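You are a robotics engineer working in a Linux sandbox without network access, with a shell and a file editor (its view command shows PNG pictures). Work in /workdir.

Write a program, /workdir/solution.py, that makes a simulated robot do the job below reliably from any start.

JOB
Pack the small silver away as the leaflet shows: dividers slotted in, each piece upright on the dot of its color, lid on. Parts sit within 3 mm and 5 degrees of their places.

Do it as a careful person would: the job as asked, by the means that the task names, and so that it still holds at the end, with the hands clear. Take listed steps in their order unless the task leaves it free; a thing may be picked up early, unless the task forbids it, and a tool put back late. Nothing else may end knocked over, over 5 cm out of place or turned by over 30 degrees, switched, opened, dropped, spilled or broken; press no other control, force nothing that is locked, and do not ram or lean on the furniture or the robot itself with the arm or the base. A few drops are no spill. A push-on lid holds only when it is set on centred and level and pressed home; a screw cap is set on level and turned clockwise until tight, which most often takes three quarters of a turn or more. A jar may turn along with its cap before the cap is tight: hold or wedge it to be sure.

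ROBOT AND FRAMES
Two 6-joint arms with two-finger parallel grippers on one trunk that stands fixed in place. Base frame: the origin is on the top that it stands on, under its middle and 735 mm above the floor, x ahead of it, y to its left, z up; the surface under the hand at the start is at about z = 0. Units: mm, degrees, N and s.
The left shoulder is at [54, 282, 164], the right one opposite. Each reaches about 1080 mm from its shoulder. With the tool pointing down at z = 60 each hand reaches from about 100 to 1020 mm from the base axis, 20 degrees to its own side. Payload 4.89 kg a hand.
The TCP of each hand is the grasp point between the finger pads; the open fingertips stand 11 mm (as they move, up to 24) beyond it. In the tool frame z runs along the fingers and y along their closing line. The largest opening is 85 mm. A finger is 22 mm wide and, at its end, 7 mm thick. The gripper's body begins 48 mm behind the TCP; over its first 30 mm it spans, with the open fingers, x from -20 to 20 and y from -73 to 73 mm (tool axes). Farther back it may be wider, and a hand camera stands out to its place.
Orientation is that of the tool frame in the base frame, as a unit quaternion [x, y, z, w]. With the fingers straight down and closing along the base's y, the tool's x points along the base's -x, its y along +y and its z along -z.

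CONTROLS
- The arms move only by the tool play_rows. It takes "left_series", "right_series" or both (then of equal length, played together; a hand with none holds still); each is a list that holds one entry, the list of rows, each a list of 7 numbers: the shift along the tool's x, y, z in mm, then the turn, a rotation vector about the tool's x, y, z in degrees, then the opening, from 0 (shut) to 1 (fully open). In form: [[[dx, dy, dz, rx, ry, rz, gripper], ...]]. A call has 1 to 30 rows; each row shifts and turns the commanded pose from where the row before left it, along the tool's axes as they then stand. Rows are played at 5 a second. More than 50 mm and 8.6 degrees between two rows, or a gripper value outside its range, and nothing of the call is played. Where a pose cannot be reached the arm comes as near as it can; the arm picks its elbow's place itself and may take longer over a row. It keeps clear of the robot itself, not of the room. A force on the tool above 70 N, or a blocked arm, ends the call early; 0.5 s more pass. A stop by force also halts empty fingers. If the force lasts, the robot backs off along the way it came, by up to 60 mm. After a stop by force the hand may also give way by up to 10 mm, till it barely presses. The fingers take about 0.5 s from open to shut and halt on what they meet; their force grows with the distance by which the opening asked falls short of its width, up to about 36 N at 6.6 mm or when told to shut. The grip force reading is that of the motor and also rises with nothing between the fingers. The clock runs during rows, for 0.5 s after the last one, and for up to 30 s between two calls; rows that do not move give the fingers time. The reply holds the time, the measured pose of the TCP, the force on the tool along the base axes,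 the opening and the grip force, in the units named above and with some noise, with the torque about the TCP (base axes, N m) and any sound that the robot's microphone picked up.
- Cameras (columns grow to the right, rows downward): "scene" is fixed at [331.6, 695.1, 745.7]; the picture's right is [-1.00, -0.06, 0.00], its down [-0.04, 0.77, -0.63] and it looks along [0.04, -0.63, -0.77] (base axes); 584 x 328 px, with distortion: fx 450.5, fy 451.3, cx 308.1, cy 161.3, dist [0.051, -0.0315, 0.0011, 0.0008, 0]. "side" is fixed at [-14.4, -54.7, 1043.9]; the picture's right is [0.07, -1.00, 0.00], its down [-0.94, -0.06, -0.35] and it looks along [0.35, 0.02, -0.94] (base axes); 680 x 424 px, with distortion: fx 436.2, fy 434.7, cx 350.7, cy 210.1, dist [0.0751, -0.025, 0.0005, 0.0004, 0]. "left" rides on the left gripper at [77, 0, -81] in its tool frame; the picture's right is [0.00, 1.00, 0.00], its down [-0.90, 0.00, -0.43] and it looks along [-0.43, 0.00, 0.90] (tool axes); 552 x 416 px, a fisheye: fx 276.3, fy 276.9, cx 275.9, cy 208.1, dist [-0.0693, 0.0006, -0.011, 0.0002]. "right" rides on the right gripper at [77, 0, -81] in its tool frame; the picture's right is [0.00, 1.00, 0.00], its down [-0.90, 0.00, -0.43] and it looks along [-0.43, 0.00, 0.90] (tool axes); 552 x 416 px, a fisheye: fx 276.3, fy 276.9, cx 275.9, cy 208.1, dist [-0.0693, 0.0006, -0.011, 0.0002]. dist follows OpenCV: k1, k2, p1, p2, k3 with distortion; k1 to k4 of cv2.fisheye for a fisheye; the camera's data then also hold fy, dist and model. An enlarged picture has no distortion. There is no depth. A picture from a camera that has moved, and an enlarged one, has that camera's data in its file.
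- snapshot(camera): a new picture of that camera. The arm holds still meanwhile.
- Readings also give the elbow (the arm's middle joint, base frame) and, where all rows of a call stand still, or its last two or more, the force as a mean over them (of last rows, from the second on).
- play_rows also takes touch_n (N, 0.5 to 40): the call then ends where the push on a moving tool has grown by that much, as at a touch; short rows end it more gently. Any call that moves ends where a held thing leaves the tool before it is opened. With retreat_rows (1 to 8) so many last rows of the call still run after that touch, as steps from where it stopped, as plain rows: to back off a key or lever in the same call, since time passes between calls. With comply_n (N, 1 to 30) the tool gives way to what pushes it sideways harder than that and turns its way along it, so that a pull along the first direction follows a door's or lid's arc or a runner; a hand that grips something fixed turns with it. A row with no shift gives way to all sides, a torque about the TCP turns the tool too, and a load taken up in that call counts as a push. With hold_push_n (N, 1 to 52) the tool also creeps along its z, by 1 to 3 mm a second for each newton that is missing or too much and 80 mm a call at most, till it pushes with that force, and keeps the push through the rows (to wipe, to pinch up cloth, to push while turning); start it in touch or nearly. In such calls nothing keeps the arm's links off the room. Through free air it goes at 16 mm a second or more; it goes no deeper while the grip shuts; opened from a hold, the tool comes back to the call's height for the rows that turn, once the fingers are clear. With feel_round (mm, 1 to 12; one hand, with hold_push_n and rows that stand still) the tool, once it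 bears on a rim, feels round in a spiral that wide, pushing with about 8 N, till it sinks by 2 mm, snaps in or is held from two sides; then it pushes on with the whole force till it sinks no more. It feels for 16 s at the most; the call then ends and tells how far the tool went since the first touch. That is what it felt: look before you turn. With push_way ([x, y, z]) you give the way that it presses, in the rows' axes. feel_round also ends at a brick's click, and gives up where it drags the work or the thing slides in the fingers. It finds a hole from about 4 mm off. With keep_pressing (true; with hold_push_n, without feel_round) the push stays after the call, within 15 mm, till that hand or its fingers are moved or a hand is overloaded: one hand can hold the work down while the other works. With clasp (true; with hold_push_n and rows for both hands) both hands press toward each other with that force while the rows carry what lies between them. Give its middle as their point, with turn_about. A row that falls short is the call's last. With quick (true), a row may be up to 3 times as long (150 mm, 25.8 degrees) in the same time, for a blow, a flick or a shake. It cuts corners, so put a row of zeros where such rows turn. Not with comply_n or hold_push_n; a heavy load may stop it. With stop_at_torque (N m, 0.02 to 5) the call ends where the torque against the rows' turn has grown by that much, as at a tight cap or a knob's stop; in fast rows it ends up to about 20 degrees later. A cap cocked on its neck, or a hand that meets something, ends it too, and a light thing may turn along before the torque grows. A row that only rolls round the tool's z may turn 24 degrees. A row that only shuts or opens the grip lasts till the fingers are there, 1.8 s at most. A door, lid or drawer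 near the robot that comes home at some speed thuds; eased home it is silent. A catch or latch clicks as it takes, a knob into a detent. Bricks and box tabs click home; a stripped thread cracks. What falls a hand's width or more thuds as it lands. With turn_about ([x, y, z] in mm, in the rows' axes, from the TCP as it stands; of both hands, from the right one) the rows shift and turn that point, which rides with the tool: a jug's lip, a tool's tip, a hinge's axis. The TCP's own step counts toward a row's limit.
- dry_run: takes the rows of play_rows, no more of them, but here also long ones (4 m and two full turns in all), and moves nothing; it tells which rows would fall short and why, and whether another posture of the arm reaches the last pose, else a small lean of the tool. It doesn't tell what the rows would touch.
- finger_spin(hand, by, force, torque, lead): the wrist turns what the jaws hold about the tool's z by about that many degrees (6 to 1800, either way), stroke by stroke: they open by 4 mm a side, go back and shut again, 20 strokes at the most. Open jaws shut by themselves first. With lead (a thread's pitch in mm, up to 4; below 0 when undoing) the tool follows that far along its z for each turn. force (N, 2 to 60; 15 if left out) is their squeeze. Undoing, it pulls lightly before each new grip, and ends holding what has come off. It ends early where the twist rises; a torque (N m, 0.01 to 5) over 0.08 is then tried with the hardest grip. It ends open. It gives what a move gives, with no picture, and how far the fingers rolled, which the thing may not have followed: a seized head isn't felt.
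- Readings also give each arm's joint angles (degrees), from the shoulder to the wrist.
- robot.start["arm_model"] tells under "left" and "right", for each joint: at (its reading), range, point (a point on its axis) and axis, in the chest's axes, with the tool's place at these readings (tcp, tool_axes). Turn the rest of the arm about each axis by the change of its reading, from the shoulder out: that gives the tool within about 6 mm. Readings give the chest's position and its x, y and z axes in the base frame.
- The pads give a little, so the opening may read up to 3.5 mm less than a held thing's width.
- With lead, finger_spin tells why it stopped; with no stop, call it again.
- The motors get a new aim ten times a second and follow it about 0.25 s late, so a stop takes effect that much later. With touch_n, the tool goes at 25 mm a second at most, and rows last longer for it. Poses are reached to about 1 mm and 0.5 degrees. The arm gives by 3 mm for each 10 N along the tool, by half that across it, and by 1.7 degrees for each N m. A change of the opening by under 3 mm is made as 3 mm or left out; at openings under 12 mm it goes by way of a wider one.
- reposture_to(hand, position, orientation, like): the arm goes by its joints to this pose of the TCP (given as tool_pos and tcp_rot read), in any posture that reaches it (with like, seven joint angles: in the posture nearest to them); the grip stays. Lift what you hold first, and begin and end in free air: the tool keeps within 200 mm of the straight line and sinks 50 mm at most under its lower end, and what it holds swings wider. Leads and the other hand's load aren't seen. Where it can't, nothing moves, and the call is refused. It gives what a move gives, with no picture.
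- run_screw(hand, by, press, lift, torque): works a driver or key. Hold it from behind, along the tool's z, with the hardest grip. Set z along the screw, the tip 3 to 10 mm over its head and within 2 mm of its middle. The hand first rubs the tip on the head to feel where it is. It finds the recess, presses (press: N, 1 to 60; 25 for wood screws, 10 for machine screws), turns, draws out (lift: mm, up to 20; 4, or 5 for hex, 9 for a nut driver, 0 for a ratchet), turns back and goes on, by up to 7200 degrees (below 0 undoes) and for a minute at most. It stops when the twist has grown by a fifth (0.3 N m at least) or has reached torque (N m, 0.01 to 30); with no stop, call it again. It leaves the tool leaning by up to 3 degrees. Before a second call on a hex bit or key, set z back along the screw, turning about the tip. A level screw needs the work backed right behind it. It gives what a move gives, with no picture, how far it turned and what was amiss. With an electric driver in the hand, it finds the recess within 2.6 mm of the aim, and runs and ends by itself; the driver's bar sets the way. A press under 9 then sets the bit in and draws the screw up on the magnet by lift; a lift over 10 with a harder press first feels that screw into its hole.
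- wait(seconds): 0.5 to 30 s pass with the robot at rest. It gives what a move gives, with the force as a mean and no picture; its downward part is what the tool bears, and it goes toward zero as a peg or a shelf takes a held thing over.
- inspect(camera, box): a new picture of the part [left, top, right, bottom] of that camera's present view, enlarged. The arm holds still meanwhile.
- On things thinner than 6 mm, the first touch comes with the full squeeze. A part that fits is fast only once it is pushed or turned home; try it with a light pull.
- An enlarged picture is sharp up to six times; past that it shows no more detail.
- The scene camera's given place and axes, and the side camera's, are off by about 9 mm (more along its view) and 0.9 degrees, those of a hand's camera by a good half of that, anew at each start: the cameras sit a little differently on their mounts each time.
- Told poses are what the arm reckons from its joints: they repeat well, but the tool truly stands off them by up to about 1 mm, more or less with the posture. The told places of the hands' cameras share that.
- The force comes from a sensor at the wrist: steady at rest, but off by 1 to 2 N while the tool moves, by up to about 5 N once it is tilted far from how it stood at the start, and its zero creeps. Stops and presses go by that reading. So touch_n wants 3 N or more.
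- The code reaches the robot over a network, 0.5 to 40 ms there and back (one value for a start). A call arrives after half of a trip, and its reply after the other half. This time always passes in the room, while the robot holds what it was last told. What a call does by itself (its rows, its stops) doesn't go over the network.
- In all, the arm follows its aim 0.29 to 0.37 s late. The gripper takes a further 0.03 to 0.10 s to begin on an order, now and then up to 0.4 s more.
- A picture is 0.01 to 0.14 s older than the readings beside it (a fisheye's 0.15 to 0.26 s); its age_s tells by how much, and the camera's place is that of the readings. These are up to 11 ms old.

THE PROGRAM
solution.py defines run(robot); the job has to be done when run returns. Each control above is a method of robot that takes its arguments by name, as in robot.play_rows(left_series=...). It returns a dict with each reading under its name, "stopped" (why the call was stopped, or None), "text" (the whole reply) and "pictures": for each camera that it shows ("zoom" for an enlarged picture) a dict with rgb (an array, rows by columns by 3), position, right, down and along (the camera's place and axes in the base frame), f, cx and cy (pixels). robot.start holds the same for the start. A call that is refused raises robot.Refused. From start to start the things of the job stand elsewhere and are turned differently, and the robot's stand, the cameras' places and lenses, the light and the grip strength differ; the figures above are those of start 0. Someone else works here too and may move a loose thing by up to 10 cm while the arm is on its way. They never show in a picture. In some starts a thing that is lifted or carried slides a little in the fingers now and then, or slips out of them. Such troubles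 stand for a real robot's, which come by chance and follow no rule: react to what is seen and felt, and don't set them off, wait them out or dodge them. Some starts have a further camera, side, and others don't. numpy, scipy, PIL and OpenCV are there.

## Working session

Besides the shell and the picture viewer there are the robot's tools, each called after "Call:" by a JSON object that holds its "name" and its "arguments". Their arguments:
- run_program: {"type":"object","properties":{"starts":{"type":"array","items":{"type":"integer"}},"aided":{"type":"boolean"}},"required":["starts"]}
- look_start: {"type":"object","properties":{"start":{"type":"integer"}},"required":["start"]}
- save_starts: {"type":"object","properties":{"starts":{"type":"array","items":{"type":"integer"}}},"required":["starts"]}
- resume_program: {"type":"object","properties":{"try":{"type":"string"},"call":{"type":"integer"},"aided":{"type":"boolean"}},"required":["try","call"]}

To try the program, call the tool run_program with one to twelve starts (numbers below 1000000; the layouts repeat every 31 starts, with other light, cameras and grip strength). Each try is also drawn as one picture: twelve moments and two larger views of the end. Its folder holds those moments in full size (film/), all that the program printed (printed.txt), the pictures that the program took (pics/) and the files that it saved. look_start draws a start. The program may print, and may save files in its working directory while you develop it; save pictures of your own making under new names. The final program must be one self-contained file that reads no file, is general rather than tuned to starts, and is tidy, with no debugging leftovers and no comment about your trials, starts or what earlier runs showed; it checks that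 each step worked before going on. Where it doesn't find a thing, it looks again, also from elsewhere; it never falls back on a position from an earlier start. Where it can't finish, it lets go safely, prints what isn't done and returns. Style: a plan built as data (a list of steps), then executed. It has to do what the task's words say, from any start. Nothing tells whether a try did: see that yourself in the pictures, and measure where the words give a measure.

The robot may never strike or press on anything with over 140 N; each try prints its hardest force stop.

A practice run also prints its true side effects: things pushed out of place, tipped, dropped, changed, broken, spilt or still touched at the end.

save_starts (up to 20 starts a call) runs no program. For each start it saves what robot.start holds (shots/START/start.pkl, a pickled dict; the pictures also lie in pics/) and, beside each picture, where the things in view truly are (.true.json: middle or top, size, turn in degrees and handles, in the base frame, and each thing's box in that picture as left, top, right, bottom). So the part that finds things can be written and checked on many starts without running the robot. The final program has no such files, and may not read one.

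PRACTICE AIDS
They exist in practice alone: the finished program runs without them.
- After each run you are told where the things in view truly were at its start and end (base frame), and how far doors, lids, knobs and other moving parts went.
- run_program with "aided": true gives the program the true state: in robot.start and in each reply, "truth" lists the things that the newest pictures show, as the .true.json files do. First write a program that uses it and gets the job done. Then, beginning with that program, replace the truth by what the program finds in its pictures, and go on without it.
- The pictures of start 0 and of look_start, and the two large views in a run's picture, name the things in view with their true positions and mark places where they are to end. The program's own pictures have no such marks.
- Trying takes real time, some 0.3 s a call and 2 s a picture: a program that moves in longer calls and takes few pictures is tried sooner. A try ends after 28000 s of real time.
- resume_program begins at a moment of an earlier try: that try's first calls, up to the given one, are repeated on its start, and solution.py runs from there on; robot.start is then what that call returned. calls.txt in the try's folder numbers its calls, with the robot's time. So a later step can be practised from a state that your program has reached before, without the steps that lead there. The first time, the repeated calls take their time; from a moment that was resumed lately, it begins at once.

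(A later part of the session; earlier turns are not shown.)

View /workdir/tmp/a.png

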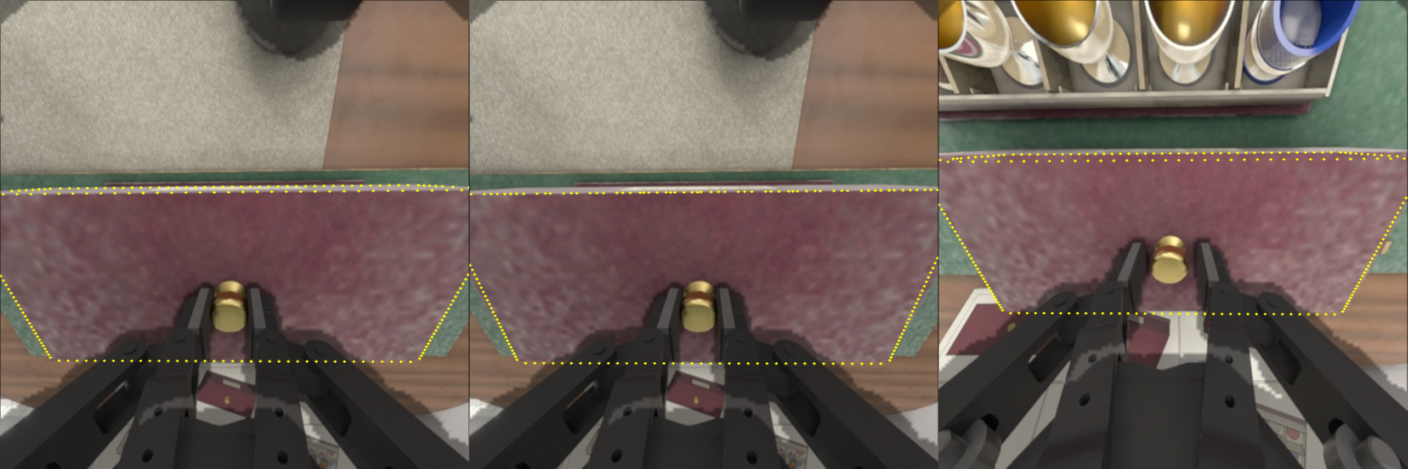

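```bash
cd /workdir && ls && wc -l src/*.py && cat mk.sh && cat src/00_head.py src/10_geom.py src/20_arm.py
```

```text
base.py
data
dev.py
dev_common.py
e1.py
e10.py
e2.py
e3.py
e4.py
e5.py
e6.py
e7.py
e8.py
e9.py
lib.py
log.txt
mk.sh
mo.py
mont.py
pics
rs.py
runs
seg.sh
shots
sim.py
solution.py
src
start0
t1.py
t10.py
t11.py
t12.py
t2.py
t3.py
t4.py
t5.py
t6.py
t7.py
t8.py
t9.py
tmp
util.py
vf.py
   28 src/00_head.py
   97 src/10_geom.py
   67 src/20_arm.py
  135 src/25_shape.py
  222 src/30_cam.py
  184 src/40_rig.py
   85 src/50_box.py
  223 src/55_models.py
  180 src/57_find.py
  328 src/60_cell.py
  311 src/70_hands.py
  117 src/80_job.py
 1977 total
#!/bin/bash
cat src/*.py dev_common.py dev.py "$@" > solution.py
"""Packs the box of small silver: dividers, cups, pepper pots, salt cellars, lid.

Lengths are in mm and angles in degrees. A pose is a 4 x 4 matrix in the base frame.
"""
import contextlib
import functools
import itertools
from dataclasses import dataclass, replace

import cv2
import numpy as np
from scipy import ndimage
from scipy.optimize import least_squares
from scipy.spatial.distance import cdist
from scipy.spatial.transform import Rotation

HANDS = ("left", "right")
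UP = np.array([0.0, 0.0, 1.0])


class Trouble(Exception):
    """A step did not work out; it may be tried again."""


class NoWay(Trouble):
    """The arm can't get to a pose, and has not moved."""


# ---------------------------------------------------------------- geometry

def unit(v):
    v = np.asarray(v, float)
    return v / (np.linalg.norm(v, axis=-1, keepdims=True) + 1e-12)


def spin(vector):
    """Rotation matrix of a rotation vector."""
    return Rotation.from_rotvec(vector, degrees=True).as_matrix()


def turn_of(matrix):
    """Rotation vector of a rotation matrix."""
    return Rotation.from_matrix(matrix).as_rotvec(degrees=True)


def rot_x(angle):
    return spin([angle, 0, 0])


def rot_y(angle):
    return spin([0, angle, 0])


def rot_z(angle):
    return spin([0, 0, angle])


def pose_of(position=(0, 0, 0), axes=None):
    pose = np.eye(4)
    pose[:3, 3] = position
    if axes is not None:
        pose[:3, :3] = axes
    return pose


def inverse(pose):
    return pose_of(-pose[:3, :3].T @ pose[:3, 3], pose[:3, :3].T)


def apply(pose, points):
    return np.asarray(points, float) @ pose[:3, :3].T + pose[:3, 3]


def shifted(pose, shift):
    return pose_of(pose[:3, 3] + shift, pose[:3, :3])


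def nudged(pose, step):
    """The pose after a shift and a turn (six numbers) along its own axes."""
    return pose @ pose_of(step[:3], spin(step[3:]))


def between(a, b, share):
    turn = turn_of(a[:3, :3].T @ b[:3, :3])
    return pose_of(a[:3, 3] + share * (b[:3, 3] - a[:3, 3]), a[:3, :3] @ spin(share * turn))


def apart(a, b):
    """Distance and angle between two poses."""
    return np.linalg.norm(a[:3, 3] - b[:3, 3]), np.linalg.norm(turn_of(a[:3, :3].T @ b[:3, :3]))


def angle_between(a, b):
    return np.degrees(np.arccos(np.clip(unit(a) @ unit(b), -1, 1)))


def wrap(angle):
    return (angle + 180) % 360 - 180


def heading(angle):
    return np.array([np.cos(np.radians(angle)), np.sin(np.radians(angle)), 0.0])


def yaw_of(pose):
    return np.degrees(np.arctan2(pose[1, 0], pose[0, 0]))


def tipping(axis):
    """The shortest rotation that takes straight up to this axis."""
    pivot = np.cross(UP, axis)
    if np.linalg.norm(pivot) < 1e-9:
        pivot = np.array([1.0, 0.0, 0.0])
    return spin(unit(pivot) * angle_between(UP, axis))


def levelled(pose):
    """The same pose of a round piece, rolled about its axis till its y is level."""
    axis = pose[:3, 2]
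    return pose_of(pose[:3, 3], rot_z(np.degrees(np.arctan2(axis[1], axis[0]))) @ rot_y(angle_between(axis, UP)))


LEVEL, DOWN = np.eye(3), rot_y(180)


# ---------------------------------------------------------------- the arms

ARM_FOOT = {"left": np.array([60.0, 420.0, 0.0]), "right": np.array([60.0, -420.0, 0.0])}
MIRROR = {"left": np.array([1.0, -1.0, 1.0]), "right": np.ones(3)}
SHOULDER_Z, UPPER_ARM, FOREARM, WRIST_ASIDE, WRIST_LINK, TOOL_LENGTH = 164, 425, 392, 134, 100, 242
JOINT_LOW = np.array([-170, -95, 2, -66, -170, -175]) + 2.0
JOINT_HIGH = np.array([170, 112, 164, 273, 170, 175]) - 2.0


def skeleton(hand, joints):
    """Points along the arm, its sideways axis and the tool's poses, for rows of joint angles."""
    q = np.radians(np.atleast_2d(joints)).T
    ahead = np.stack([np.cos(q[0]), np.sin(q[0]), 0 * q[0]], 1)
    aside = np.stack([-np.sin(q[0]), np.cos(q[0]), 0 * q[0]], 1)

    def mix(angle, a, b):
        return np.cos(angle)[:, None] * a + np.sin(angle)[:, None] * b

    pitch = q[1] + q[2] - q[3]
    link, below = mix(pitch, ahead, -UP), mix(pitch, -UP, -ahead)
    tool_z, across = mix(q[4], aside, below), mix(q[4], -below, aside)
    tool_x, tool_y = mix(q[5], -link, across), mix(q[5], across, link)
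    shoulder = ARM_FOOT["right"] + SHOULDER_Z * UP + 0 * ahead
    elbow = shoulder + UPPER_ARM * mix(q[1], UP, ahead)
    wrist = elbow + FOREARM * mix(q[1] + q[2], UP, ahead)
    knuckle = wrist + WRIST_ASIDE * aside + WRIST_LINK * link
    m = MIRROR[hand]
    tool = np.tile(np.eye(4), (len(ahead), 1, 1))
    tool[:, :3] = np.stack([tool_x, tool_y * m[1], tool_z, knuckle + TOOL_LENGTH * tool_z], 2) * m[:, None]
    return shoulder * m, elbow * m, wrist * m, knuckle * m, aside * m, tool


def tool_poses(hand, joints):
    return skeleton(hand, joints)[-1]


def solve_joints(hand, poses, posture):
    """Joint angles for tool poses, NaN where out of reach. The posture is (shoulder, wrist), each +1 or -1."""
    poses = np.reshape(poses, (-1, 4, 4))
    m = MIRROR[hand]
    tool_x, tool_z = poses[:, :3, 0] * m, poses[:, :3, 2] * m
    knuckle = poses[:, :3, 3] * m - TOOL_LENGTH * tool_z - ARM_FOOT["right"] - SHOULDER_Z * UP
    with np.errstate(invalid="ignore"):
        forward = posture[0] * np.sqrt(knuckle[:, 0] ** 2 + knuckle[:, 1] ** 2 - WRIST_ASIDE ** 2)
        q0 = np.arctan2(knuckle[:, 1], knuckle[:, 0]) - np.arctan2(WRIST_ASIDE, forward)
        ahead = np.stack([np.cos(q0), np.sin(q0), 0 * q0], 1)
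        aside = np.cross(UP, ahead)
        q4 = posture[1] * np.arccos(np.clip((tool_z * aside).sum(1), -1, 1))
        pitch = np.arctan2(-posture[1] * (tool_z * ahead).sum(1), -posture[1] * tool_z[:, 2])
        link = np.cos(pitch)[:, None] * ahead - np.sin(pitch)[:, None] * UP
        q5 = np.arctan2((tool_x * np.cross(link, tool_z)).sum(1), -(tool_x * link).sum(1))
        out, up = forward - WRIST_LINK * np.cos(pitch), knuckle[:, 2] + WRIST_LINK * np.sin(pitch)
        q2 = np.arccos((out ** 2 + up ** 2 - UPPER_ARM ** 2 - FOREARM ** 2) / (2 * UPPER_ARM * FOREARM))
        q1 = np.arctan2(out, up) - np.arctan2(FOREARM * np.sin(q2), UPPER_ARM + FOREARM * np.cos(q2))
    joints = np.degrees(np.stack([q0, q1, q2, q1 + q2 - pitch, q4, q5], 1))
    middle = (JOINT_LOW + JOINT_HIGH) / 2
    joints = middle + wrap(joints - middle)
    joints[~((joints >= JOINT_LOW) & (joints <= JOINT_HIGH)).all(1)] = np.nan
    return joints


def posture_of(joints):
    q = np.radians(joints)
    forward = UPPER_ARM * np.sin(q[1]) + FOREARM * np.sin(q[1] + q[2]) + WRIST_LINK * np.cos(q[1] + q[2] - q[3])
    return (1 if forward >= 0 else -1), (1 if q[4] >= 0 else -1)
```

```bash
cd /workdir && cat src/25_shape.py src/30_cam.py src/40_rig.py
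```

```text
# ---------------------------------------------------------------- shapes and clearances

FULL_OPENING = 85.0
NO_LOAD = np.zeros((0, 4))
PARKED = np.array([-160.0, -12.0, 112.0, 100.0, 90.0, 0.0])


def fingertip(opening):
    """How far the fingertips stand beyond the TCP."""
    return 24.3 - 57.15 * (0.996 - np.sqrt(1 - (opening / 114.3 - 0.087) ** 2))


def beads(a, b, radius, gap=1.0):
    """Balls (x, y, z, radius) in a row from a to b."""
    count = int(np.ceil(np.linalg.norm(np.subtract(b, a)) / (gap * radius))) + 1
    return np.c_[np.linspace(a, b, count), np.full(count, radius)]


def hand_balls(opening):
    """The gripper with its camera as balls in the tool frame."""
    tip, pad = fingertip(opening), opening / 2
    knee = 69 + 4 * opening / FULL_OPENING
    balls = [beads((0, 0, -120), (0, 0, -220), 40, 0.7), beads((0, -18, -78), (0, 18, -78), 25),
             beads((0, -12, -60), (0, 12, -60), 15), beads((45, 0, -122), (70, 0, -108), 9, 1.5),
             [(81, 0, -98, 20)]]
    for side in (-1, 1):
        balls += [beads((-43, 8 * side, -88), (-43, 8 * side, -112), 14, 1.7)]
        for x in (-8, 0, 8):
            balls += [beads((x, side * (pad + 3.5), tip - 3.2), (x, side * (pad + 3.5), tip - 34), 3.7, 2.1)]
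        for x in (-5, 5):
            heel = (1.3 * x, side * (pad + 25), tip - 50)
            balls += [beads((x, side * (pad + 8), tip - 11), (x, side * (pad + 8), tip - 36), 5.5, 1.6),
                      beads((1.3 * x, side * (pad + 6), tip - 45), heel, 8, 1.4),
                      beads(heel, (1.6 * x, side * (knee - 8), -76), 9, 1.6)]
    return np.concatenate(balls)


def arm_rods(hand, joints):
    """The arm's links as rods (ends, ends, radius), from the foot to the wrist."""
    shoulder, elbow, wrist, knuckle, aside, tool = skeleton(hand, joints)
    bend = wrist + WRIST_ASIDE * aside
    return [(shoulder - 100 * UP, shoulder + 15 * UP, 62), (shoulder + 38 * aside, shoulder + 158 * aside, 60),
            (shoulder + 138 * aside, elbow + 138 * aside, 50), (elbow + 27 * aside, elbow + 147 * aside, 57),
            (elbow + 7 * aside, wrist + 7 * aside, 40), (wrist - 13 * aside, wrist + 127 * aside, 41),
            (bend + 0.1 * (bend - knuckle), knuckle, 41),
            (knuckle - 25 * tool[:, :3, 2], knuckle + 40 * tool[:, :3, 2], 41)]


def rod_balls(rods, count):
    share = np.linspace(0, 1, count)[None, :, None]
    centres = np.concatenate([a[:, None] + share * (b - a)[:, None] for a, b, _ in rods], 1)
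    return centres, np.repeat([radius for _, _, radius in rods], count)


@dataclass
class Rod:
    a: np.ndarray
    b: np.ndarray
    radius: float

    def distance(self, points):
        along = np.subtract(self.b, self.a)
        offset = points - self.a
        share = np.clip((offset * along).sum(-1) / ((along * along).sum(-1) + 1e-9), 0, 1)
        return np.linalg.norm(offset - share[..., None] * along, axis=-1) - self.radius


@dataclass
class Block:
    pose: np.ndarray
    size: tuple

    def distance(self, points):
        beyond = np.abs(apply(inverse(self.pose), points)) - np.divide(self.size, 2)
        return np.linalg.norm(np.maximum(beyond, 0), axis=-1) + np.minimum(beyond.max(-1), 0)


@dataclass
class Drum:
    pose: np.ndarray
    radius: float
    height: float

    def distance(self, points):
        local = apply(inverse(self.pose), points)
        out = np.hypot(local[..., 0], local[..., 1]) - self.radius
        over = np.abs(local[..., 2] - self.height / 2) - self.height / 2
        return np.hypot(np.maximum(out, 0), np.maximum(over, 0)) + np.minimum(np.maximum(out, over), 0)


TRUNK = [Drum(pose_of(), 51, 66), Block(pose_of((-18, 0, 84)), (190, 50, 38)),
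         Rod(np.array([0.0, 0.0, 100.0]), np.array([-240.0, 0.0, 1000.0]), 19)]
TRUNK += [Drum(pose_of(ARM_FOOT[hand]), 76, 40) for hand in HANDS]
TRUNK_BALLS = np.concatenate([beads((-90, 0, 84), (55, 0, 84), 30), [(0, 0, 30, 52)], beads(TRUNK[2].a, TRUNK[2].b, 21)]
                             + [[(*ARM_FOOT[hand], 76)] for hand in HANDS])


def placed(pose, balls):
    return np.c_[apply(pose, balls[:, :3]), balls[:, 3]]


def other_than(hand):
    return HANDS[1 - HANDS.index(hand)]


def balls_at(poses, balls):
    return np.einsum("nij,kj->nki", poses[:, :3, :3], balls[:, :3]) + poses[:, None, :3, 3]


def gap_to(solids, centres, radii):
    """For each row of balls, the least gap to any of the solids."""
    gap = np.full(len(centres), 999.0)
    for solid in solids:
        gap = np.minimum(gap, (solid.distance(centres) - radii).min(1, initial=999))
    return gap


def own_gap(hand, joints, other_joints, load=NO_LOAD):
    """Room left beyond what is needed between this arm, with the load's balls at its tool, and the rest of the robot."""
    rods = arm_rods(hand, joints)
    own = [Rod(a[:, None], b[:, None], radius) for a, b, radius in rods]
    other = [Rod(a[0], b[0], radius) for a, b, radius in arm_rods(other_than(hand), other_joints)]
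    grip, held = ((balls_at(tool_poses(hand, joints), balls), balls[:, 3]) for balls in (HAND_HULL, load))
    wrist, links = rod_balls(rods[5:], 4), rod_balls(rods[2:5], 9)
    return np.min([gap_to(other + own[:3] + own[4:5], *grip) - 22, gap_to(TRUNK[2:3], *grip) - 10,
                   gap_to(other + own[:5], *held) - 10,
                   gap_to(other + own[:2] + TRUNK[2:3], *wrist) - 16, gap_to(other + TRUNK[2:3], *links) - 20], 0)


HAND_HULL = np.concatenate(
    [beads((0, 0, -120), (0, 0, -220), 41), [(81, 0, -98, 20), (-43, 0, -92, 18), (0, 0, -75, 30)]]
    + [beads((0, 47 * side, 4), (0, 51 * side, -25), 11) for side in (-1, 1)]
    + [beads((0, 62 * side, -40), (0, 58 * side, -76), 16) for side in (-1, 1)])


# ---------------------------------------------------------------- cameras

NOMINAL_MOUNT = pose_of((77, 0, -81), rot_y(-25.5) @ rot_z(90))


@dataclass
class Lens:
    focal: np.ndarray
    centre: np.ndarray
    fisheye: np.ndarray = None

    @staticmethod
    def of(picture):
        return Lens(np.array([picture["f"], picture.get("fy", picture["f"])]),
                    np.array([picture["cx"], picture["cy"]]),
                    picture["dist"] if picture.get("model") == "fisheye" else None)

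    def bent(self, angle):
        return angle * np.polyval([*self.fisheye[::-1], 1], angle ** 2)

    def pixels(self, local):
        """Pixels of points given in the camera's axes; what it can't see lands far outside."""
        if self.fisheye is None:
            flat = local[..., :2] / np.maximum(local[..., 2:], 1e-3)
        else:
            off = np.hypot(local[..., :1], local[..., 1:2]) + 1e-9
            angle = np.arctan2(off, local[..., 2:])
            flat = local[..., :2] / off * np.where(angle < 1.08, self.bent(angle), 9)
        return np.clip(self.centre + self.focal * flat, -9000, 9000)

    def rays(self, pixels):
        flat = (np.asarray(pixels, float) - self.centre) / self.focal
        if self.fisheye is None:
            return unit(np.concatenate([flat, np.ones_like(flat[..., :1])], -1))
        off = np.linalg.norm(flat, axis=-1, keepdims=True) + 1e-9
        angles = np.linspace(0, 1.25, 500)
        angle = np.interp(off, self.bent(angles), angles)
        return np.concatenate([flat / off * np.sin(angle), np.cos(angle)], -1)


def sample(image, pixels):
    """The image's values at an array of pixels with at least two axes before the last."""
    grid = np.asarray(pixels, np.float32)
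    flat = grid.reshape(len(grid), -1, 2)
    values = cv2.remap(image, flat[..., 0], flat[..., 1], cv2.INTER_LINEAR, borderMode=cv2.BORDER_CONSTANT)
    return values.reshape(grid.shape[:-1] + image.shape[2:])


class View:
    """A picture from a hand's camera with the camera's pose. `in_the_way` holds the robot's parts as balls."""

    def __init__(self, picture, hand, tool, correction, balance, in_the_way):
        self.hand, self.lens = hand, Lens.of(picture)
        self.rgb = (picture["rgb"] * balance).astype(np.float32)
        axes = Rotation.from_matrix(np.array([picture["right"], picture["down"], picture["along"]]).T).as_matrix()
        self.tool = pose_of(tool[:3, 3], axes @ NOMINAL_MOUNT[:3, :3].T)
        self.correct(correction)
        self.open_view = self.free_pixels(in_the_way)

    def correct(self, correction):
        self.correction = correction
        self.pose = nudged(self.tool @ NOMINAL_MOUNT, correction)
        self.eye, self.to_camera = self.pose[:3, 3], inverse(self.pose)

    def free_pixels(self, balls):
        """1 where neither the robot itself nor the lens's rim is in the way."""
        height, width = self.rgb.shape[:2]
        columns, rows = np.meshgrid(np.arange(1.5, width, 4), np.arange(1.5, height, 4))
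        rays = self.lens.rays(np.dstack([columns, rows]))
        centres = apply(self.to_camera, balls[:, :3])
        ranges = np.linalg.norm(centres, axis=1)
        far = ranges > balls[:, 3] + 25
        limit = np.sqrt(1 - ((balls[far, 3] + 2.5) / ranges[far]) ** 2)
        free = (rays @ unit(centres[far]).T < limit).all(-1) & (rays[..., 2] > 0.49)
        free = cv2.resize(free.astype(np.float32), (width, height), interpolation=cv2.INTER_LINEAR)
        free[[0, -1]] = free[:, [0, -1]] = 0
        return free

    def pixels(self, points):
        return self.lens.pixels(apply(self.to_camera, points))

    def rays(self, pixels):
        return self.lens.rays(pixels) @ self.pose[:3, :3].T

    def on_level(self, pixels, z):
        rays = self.rays(pixels)
        return self.eye + rays * (z - self.eye[2]) / np.minimum(rays[..., 2:], -1e-3)

    def scale(self, point):
        """Pixels for each mm at this point."""
        return self.lens.focal[0] / np.linalg.norm(point - self.eye)

    def sees(self, points):
        return sample(self.open_view, self.pixels(points)[None])[0] > 0.99

    def colours(self, points):
        return sample(self.rgb, self.pixels(points)[None])[0]


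@dataclass
class Chart:
    """A level grid of places on which pictures are laid out as seen from straight above."""
    low: tuple
    high: tuple
    step: float

    def places(self, z):
        x, y = np.meshgrid(*[np.arange(a, b, self.step) for a, b in zip(self.low, self.high)])
        return np.dstack([x, y, np.full_like(x, z, dtype=float)])

    def place(self, column, row, z):
        return np.array([self.low[0] + column * self.step, self.low[1] + row * self.step, z])

    def lay_out(self, view, z, image=None):
        pixels = view.pixels(self.places(z))
        return sample(view.rgb if image is None else image, pixels), sample(view.open_view, pixels) > 0.99


# ---------------------------------------------------------------- fitting outlines to pictures

@dataclass
class Edges:
    """Points on a thing's edges, a direction along each edge, and a direction across it.

    The picture's colour, weighed by `tint`, falls in the direction `out`; without a tint any change counts."""
    points: np.ndarray
    along: np.ndarray
    out: np.ndarray
    tint: np.ndarray

    @staticmethod
    def of(points, along, out, tint=(0, 0, 0)):
        return Edges(*[np.broadcast_to(np.asarray(v, float), np.shape(points)) for v in (points, along, out, tint)])

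    @staticmethod
    def join(parts):
        return Edges(*[np.concatenate(column) for column in zip(*[vars(part).values() for part in parts])])

    def only(self, keep):
        return Edges(*[column[keep] for column in vars(self).values()])


BRIGHT = np.ones(3) / 3


def circle_edges(centre, radius, tint, count=36):
    angles = np.arange(count) * 2 * np.pi / count
    out = np.c_[np.cos(angles), np.sin(angles), np.zeros(count)]
    return Edges.of(np.add(centre, radius * out), np.cross(UP, out), out, tint)


def line_edges(a, b, out, tint=(0, 0, 0), spacing=4.0):
    count = max(2, int(np.linalg.norm(np.subtract(b, a)) / spacing))
    return Edges.of(np.linspace(a, b, 2 * count + 1)[1::2], unit(np.subtract(b, a)), out, tint)


@dataclass
class Sighting:
    """Where a view shows edge points of a thing: a pixel and a normal for each."""
    view: View
    edges: Edges
    pixels: np.ndarray
    normals: np.ndarray
    scale: np.ndarray
    sought: int

    def misses(self, pose):
        """How far the points lie off the edges that were seen, in mm, with the thing at this pose."""
        return ((self.view.pixels(apply(pose, self.edges.points)) - self.pixels) * self.normals).sum(1) / self.scale


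def seek_edges(view, pose, edges, reach, least=0.07):
    """Looks up to `reach` mm to either side of each edge point for the edge in the picture."""
    points = apply(pose, edges.points)
    pixels = view.pixels(points)
    along = unit(view.pixels(points + edges.along @ pose[:3, :3].T) - pixels)
    normals = along[:, ::-1] * (1, -1)
    normals *= np.sign(((view.pixels(points + edges.out @ pose[:3, :3].T) - pixels) * normals).sum(1))[:, None]
    scale = view.lens.focal[0] / np.linalg.norm(points - view.eye, axis=1)
    span = int(np.ceil(reach * np.median(scale))) + 4
    steps = np.arange(-span, span + 1.0)
    across = pixels[:, None] + steps[:, None] * normals[:, None]
    shown = (sample(view.open_view, across[:, [span - 3, span, span + 3]]) > 0.99).all(1)
    width = np.clip(0.5 * np.median(scale), 1, 3)
    strip = np.mean([sample(view.rgb, across + k * width * along[:, None]) for k in (-1, -0.5, 0, 0.5, 1)], 0)
    fall = -3 * ndimage.gaussian_filter1d(strip, 1.1, axis=1, order=1, mode="nearest")
    tinted = np.abs(edges.tint).sum(1, keepdims=True) > 0
    score = np.where(tinted, np.einsum("nsc,nc->ns", fall, edges.tint), np.linalg.norm(fall, axis=2) / 1.7)
    score = score / (strip.mean((1, 2))[:, None] + 15) * (sample(view.open_view, across) > 0.99)
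    best = 1 + (score * (1 - 0.5 * (steps / span) ** 2))[:, 1:-1].argmax(1)
    before, peak, after = (score[np.arange(len(best)), best + k] for k in (-1, 0, 1))
    offset = steps[best] + np.clip((after - before) / (2 * (2 * peak - before - after) + 1e-9), -0.5, 0.5)
    keep = shown & (peak > least) & (peak >= np.maximum(before, after)) & (np.abs(offset) < span - 2)
    found = pixels + offset[:, None] * normals
    return Sighting(view, edges.only(keep), found[keep], normals[keep], scale[keep], int(shown.sum()))


def fit_pose(views, pose, edges_for, slack, reaches, axes=None):
    """Moves the pose till the thing's edges meet those in the views; also gives the share of edges that do.

    `slack` tells how freely the pose may go along and about the axes (its own if left out), 0 for not at all."""
    slack = np.asarray(slack, float)
    free = slack > 0
    step = np.zeros(6)
    frame = pose if axes is None else pose_of(pose[:3, 3], axes)
    offset = inverse(frame) @ pose
    for reach in reaches:
        now = nudged(frame, step) @ offset
        sightings = [seek_edges(view, now, edges_for(view, now), reach) for view in views]

        def misses(values):
            step[free] = values
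            trial = nudged(frame, step) @ offset
            return np.concatenate([s.misses(trial) for s in sightings] + [0.3 * values / slack[free]])

        step[free] = least_squares(misses, step[free].copy(), loss="cauchy", f_scale=max(0.15, reach / 5),
                                   x_scale=slack[free], max_nfev=25).x
    now = nudged(frame, step) @ offset
    met = sum((np.abs(s.misses(now)) < np.maximum(0.45, 0.9 / s.scale)).sum() for s in sightings)
    return now, met / max(20, sum(s.sought for s in sightings))


# ---------------------------------------------------------------- driving the robot

POSTURE = (1, 1)
READY = np.array([0.0, -12.0, 104.0, 92.0, 90.0, 0.0])


def line(a, b, stride=30.0, swing=6.0):
    """Poses on the straight way from a (left out) to b."""
    distance, angle = apart(a, b)
    count = int(max(1, np.ceil(distance / stride), np.ceil(angle / swing)))
    return [between(a, b, (k + 1) / count) for k in range(count)]


def joint_steps(hand, corners, stride, swing):
    """Joint angles along straight legs between the corners, the first one included."""
    steps = [corners[:1]]
    for a, b in zip(corners, corners[1:]):
        probe = tool_poses(hand, np.linspace(a, b, 9))
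        distance, angle = np.max([apart(p, q) for p, q in zip(probe, probe[1:])], 0) * 8
        count = int(np.ceil(max(distance / stride, angle / swing, np.abs(b - a).max() / swing, 1)))
        steps.append(np.linspace(a, b, count + 1)[1:])
    return np.concatenate(steps)


class Arm:
    """One arm: its readings, the pose it was last sent to, and its camera."""

    def __init__(self, robot, hand):
        self.robot, self.hand, self.reading = robot, hand, robot.start
        self.lens = Lens.of(robot.start["pictures"][hand])
        self.frame = np.array(robot.start["pictures"][hand]["rgb"].shape[1::-1])
        self.correction, self.balance, self.other = np.zeros(6), np.ones(3), None
        self.aim, self.jaw, self.settled, self.dropped = self.pose, 1.0, True, False
        self.outlook = View(robot.start["pictures"][hand], hand, self.pose, self.correction, self.balance,
                            placed(self.pose, hand_balls(FULL_OPENING))).open_view

    def read(self, name):
        return np.array(self.reading[f"{self.hand}_{name}"], float)

    @property
    def pose(self):
        return pose_of(self.read("tool_pos"), Rotation.from_quat(self.read("tcp_rot")).as_matrix())

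    @property
    def joints(self):
        return np.delete(self.read("joint angles"), 2)

    @property
    def opening(self):
        return float(self.read("opening"))

    @property
    def mount(self):
        return nudged(NOMINAL_MOUNT, self.correction)

    def series(self, poses):
        steps = [inverse(a) @ b for a, b in zip([self.aim, *poses], poses)]
        return {f"{self.hand}_series": [[[*s[:3, 3].tolist(), *turn_of(s[:3, :3]).tolist(), self.jaw] for s in steps]]}

    def can_follow(self, poses):
        """Asks the robot whether it would get through these poses."""
        poses = poses[::-1][::int(np.ceil(len(poses) / 30))][::-1]
        try:
            return "fall short" not in self.robot.dry_run(**self.series(poses))["text"]
        except self.robot.Refused:
            return False

    def play(self, poses, **options):
        """Goes through the poses. Gives True if a touch that was asked for ended the move."""
        self.settled = False
        for first in range(0, len(poses), 30):
            part = poses[first:first + 30]
            self.reading = self.robot.play_rows(**self.series(part), **options)
            why = self.reading["stopped"]
            self.aim = self.pose if why or "hold_push_n" in options else part[-1]
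            if why and "as was asked" in why:
                return True
            if why:
                self.dropped = "left the" in why or "slipped" in why
                raise Trouble(f"the {self.hand} arm was {why}")
        return False

    def slide(self, pose, stride=30.0, **options):
        return self.play(line(self.aim, pose, stride), **options)

    def settle(self):
        """Lets the arm come to rest in free air and takes its pose from the readings."""
        if not self.settled:
            self.reading = self.robot.wait(seconds=0.5)
            self.aim, self.settled = self.pose, True

    def go_exactly(self, pose):
        for attempt in range(3):
            self.settle()
            distance, angle = apart(self.aim, pose)
            if distance < 0.3 and angle < 0.15:
                return
            if distance > 6 and attempt > 0:
                raise Trouble(f"the {self.hand} arm does not get to its pose")
            self.slide(pose)
        self.settle()

    def set_jaw(self, opening):
        """The opening for the moves to come."""
        self.jaw = float(np.clip(opening / FULL_OPENING, 0, 1))

    def grip(self, opening):
        self.set_jaw(opening)
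        self.play([self.aim] * 2)
        return self.opening

    def view_of(self, picture):
        links = [beads(a[0], b[0], radius + 6) for arm in (self, self.other)
                 for a, b, radius in arm_rods(arm.hand, arm.joints)]
        parts = np.concatenate([placed(self.pose, hand_balls(self.opening)), TRUNK_BALLS, *links])
        return View(picture, self.hand, self.pose, self.correction, self.balance, parts)

    def snapshot(self):
        self.settle()
        return self.view_of(self.robot.snapshot(camera=self.hand)["pictures"][self.hand])

    def close_up(self, points):
        """An enlarged picture that takes in these points as far as the camera sees them."""
        self.settle()
        local = apply(inverse(self.pose @ self.mount), points)
        offsets = np.clip(self.lens.pixels(local), 0, self.frame) - self.lens.centre
        low, high = offsets.min(0) - 2, offsets.max(0) + 2
        shrink = min(1, 0.92 * self.lens.focal[0] / np.linalg.norm(np.maximum(np.abs(low), np.abs(high))))
        low, high = (np.clip(self.lens.centre + shrink * corner, 0, self.frame) for corner in (low, high))
        if (high - low).min() < 12:
            return self.snapshot()
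        box = [int(v) for v in (*low, *high)]
        return self.view_of(self.robot.inspect(camera=self.hand, box=box)["pictures"]["zoom"])


def ball_points(centre, radius):
    """Points all round a ball."""
    ways = np.array([way for way in itertools.product((-1, 0, 1), repeat=3) if any(way)])
    return np.add(centre, radius * unit(ways))


def room_gap(hand, joints, balls, solids):
    """The least gap between the solids and the arm with these balls at its tool, for rows of joint angles."""
    links = rod_balls(arm_rods(hand, joints)[4:], 5)
    return np.minimum(gap_to(solids, balls_at(tool_poses(hand, joints), balls), balls[:, 3]),
                      gap_to(solids, *links) - 5)


def find_way(hand, start, goal, other_joints, balls, load, solids, seed=0):
    """Corners of a way through free air, in joint angles: straight, or by way of one or two higher poses."""
    def gaps(joints):
        return np.c_[own_gap(hand, joints, other_joints, load), room_gap(hand, joints, np.r_[balls, load], solids)]

    needed = np.minimum(gaps(np.array([start, goal])).min(0) - 1, (0, 4))

    def is_free(a, b):
        return bool((gaps(joint_steps(hand, np.array([a, b]), 14, 5)) >= needed).all())

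    if seed == 0 and is_free(start, goal):
        return np.array([start, goal])
    if min(start[0], goal[0]) < READY[0] - 100 and max(start[0], goal[0]) > READY[0]:
        legs = [find_way(hand, a, b, other_joints, balls, load, solids, seed) for a, b in ((start, READY), (READY, goal))]
        return None if any(leg is None for leg in legs) else np.r_[legs[0], legs[1][1:]]
    random = np.random.default_rng(seed)
    shares = random.uniform(-0.1, 1.1, (400, 1)) + random.normal(0, 0.15, (400, 6))
    poses = tool_poses(hand, start + np.clip(shares, -0.1, 1.1) * (goal - start))
    spread = np.linspace(0.15, 1, 400)[:, None]
    poses[:, :3, 3] += spread * (random.normal(0, 110, (400, 3)) * (1, 1, 0.5) + (40, 0, 130))
    stops = solve_joints(hand, poses, POSTURE)
    stops = stops[~np.isnan(stops).any(1) & (np.abs(stops[:, 4] - 90) < 75)]
    stops = np.r_[stops[(gaps(stops) >= needed).all(1)][:80], [READY]]
    from_start, to_goal = [], []
    for stop in stops:
        early, late = is_free(start, stop), is_free(stop, goal)
        if early and late:
            return np.array([start, stop, goal])
        for a, b in [(stop, b) for b in to_goal[-4:] if early] + [(a, stop) for a in from_start[-4:] if late]:
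            if is_free(a, b):
                return np.array([start, a, b, goal])
        from_start += [stop] * early
        to_goal += [stop] * late
    return None
```

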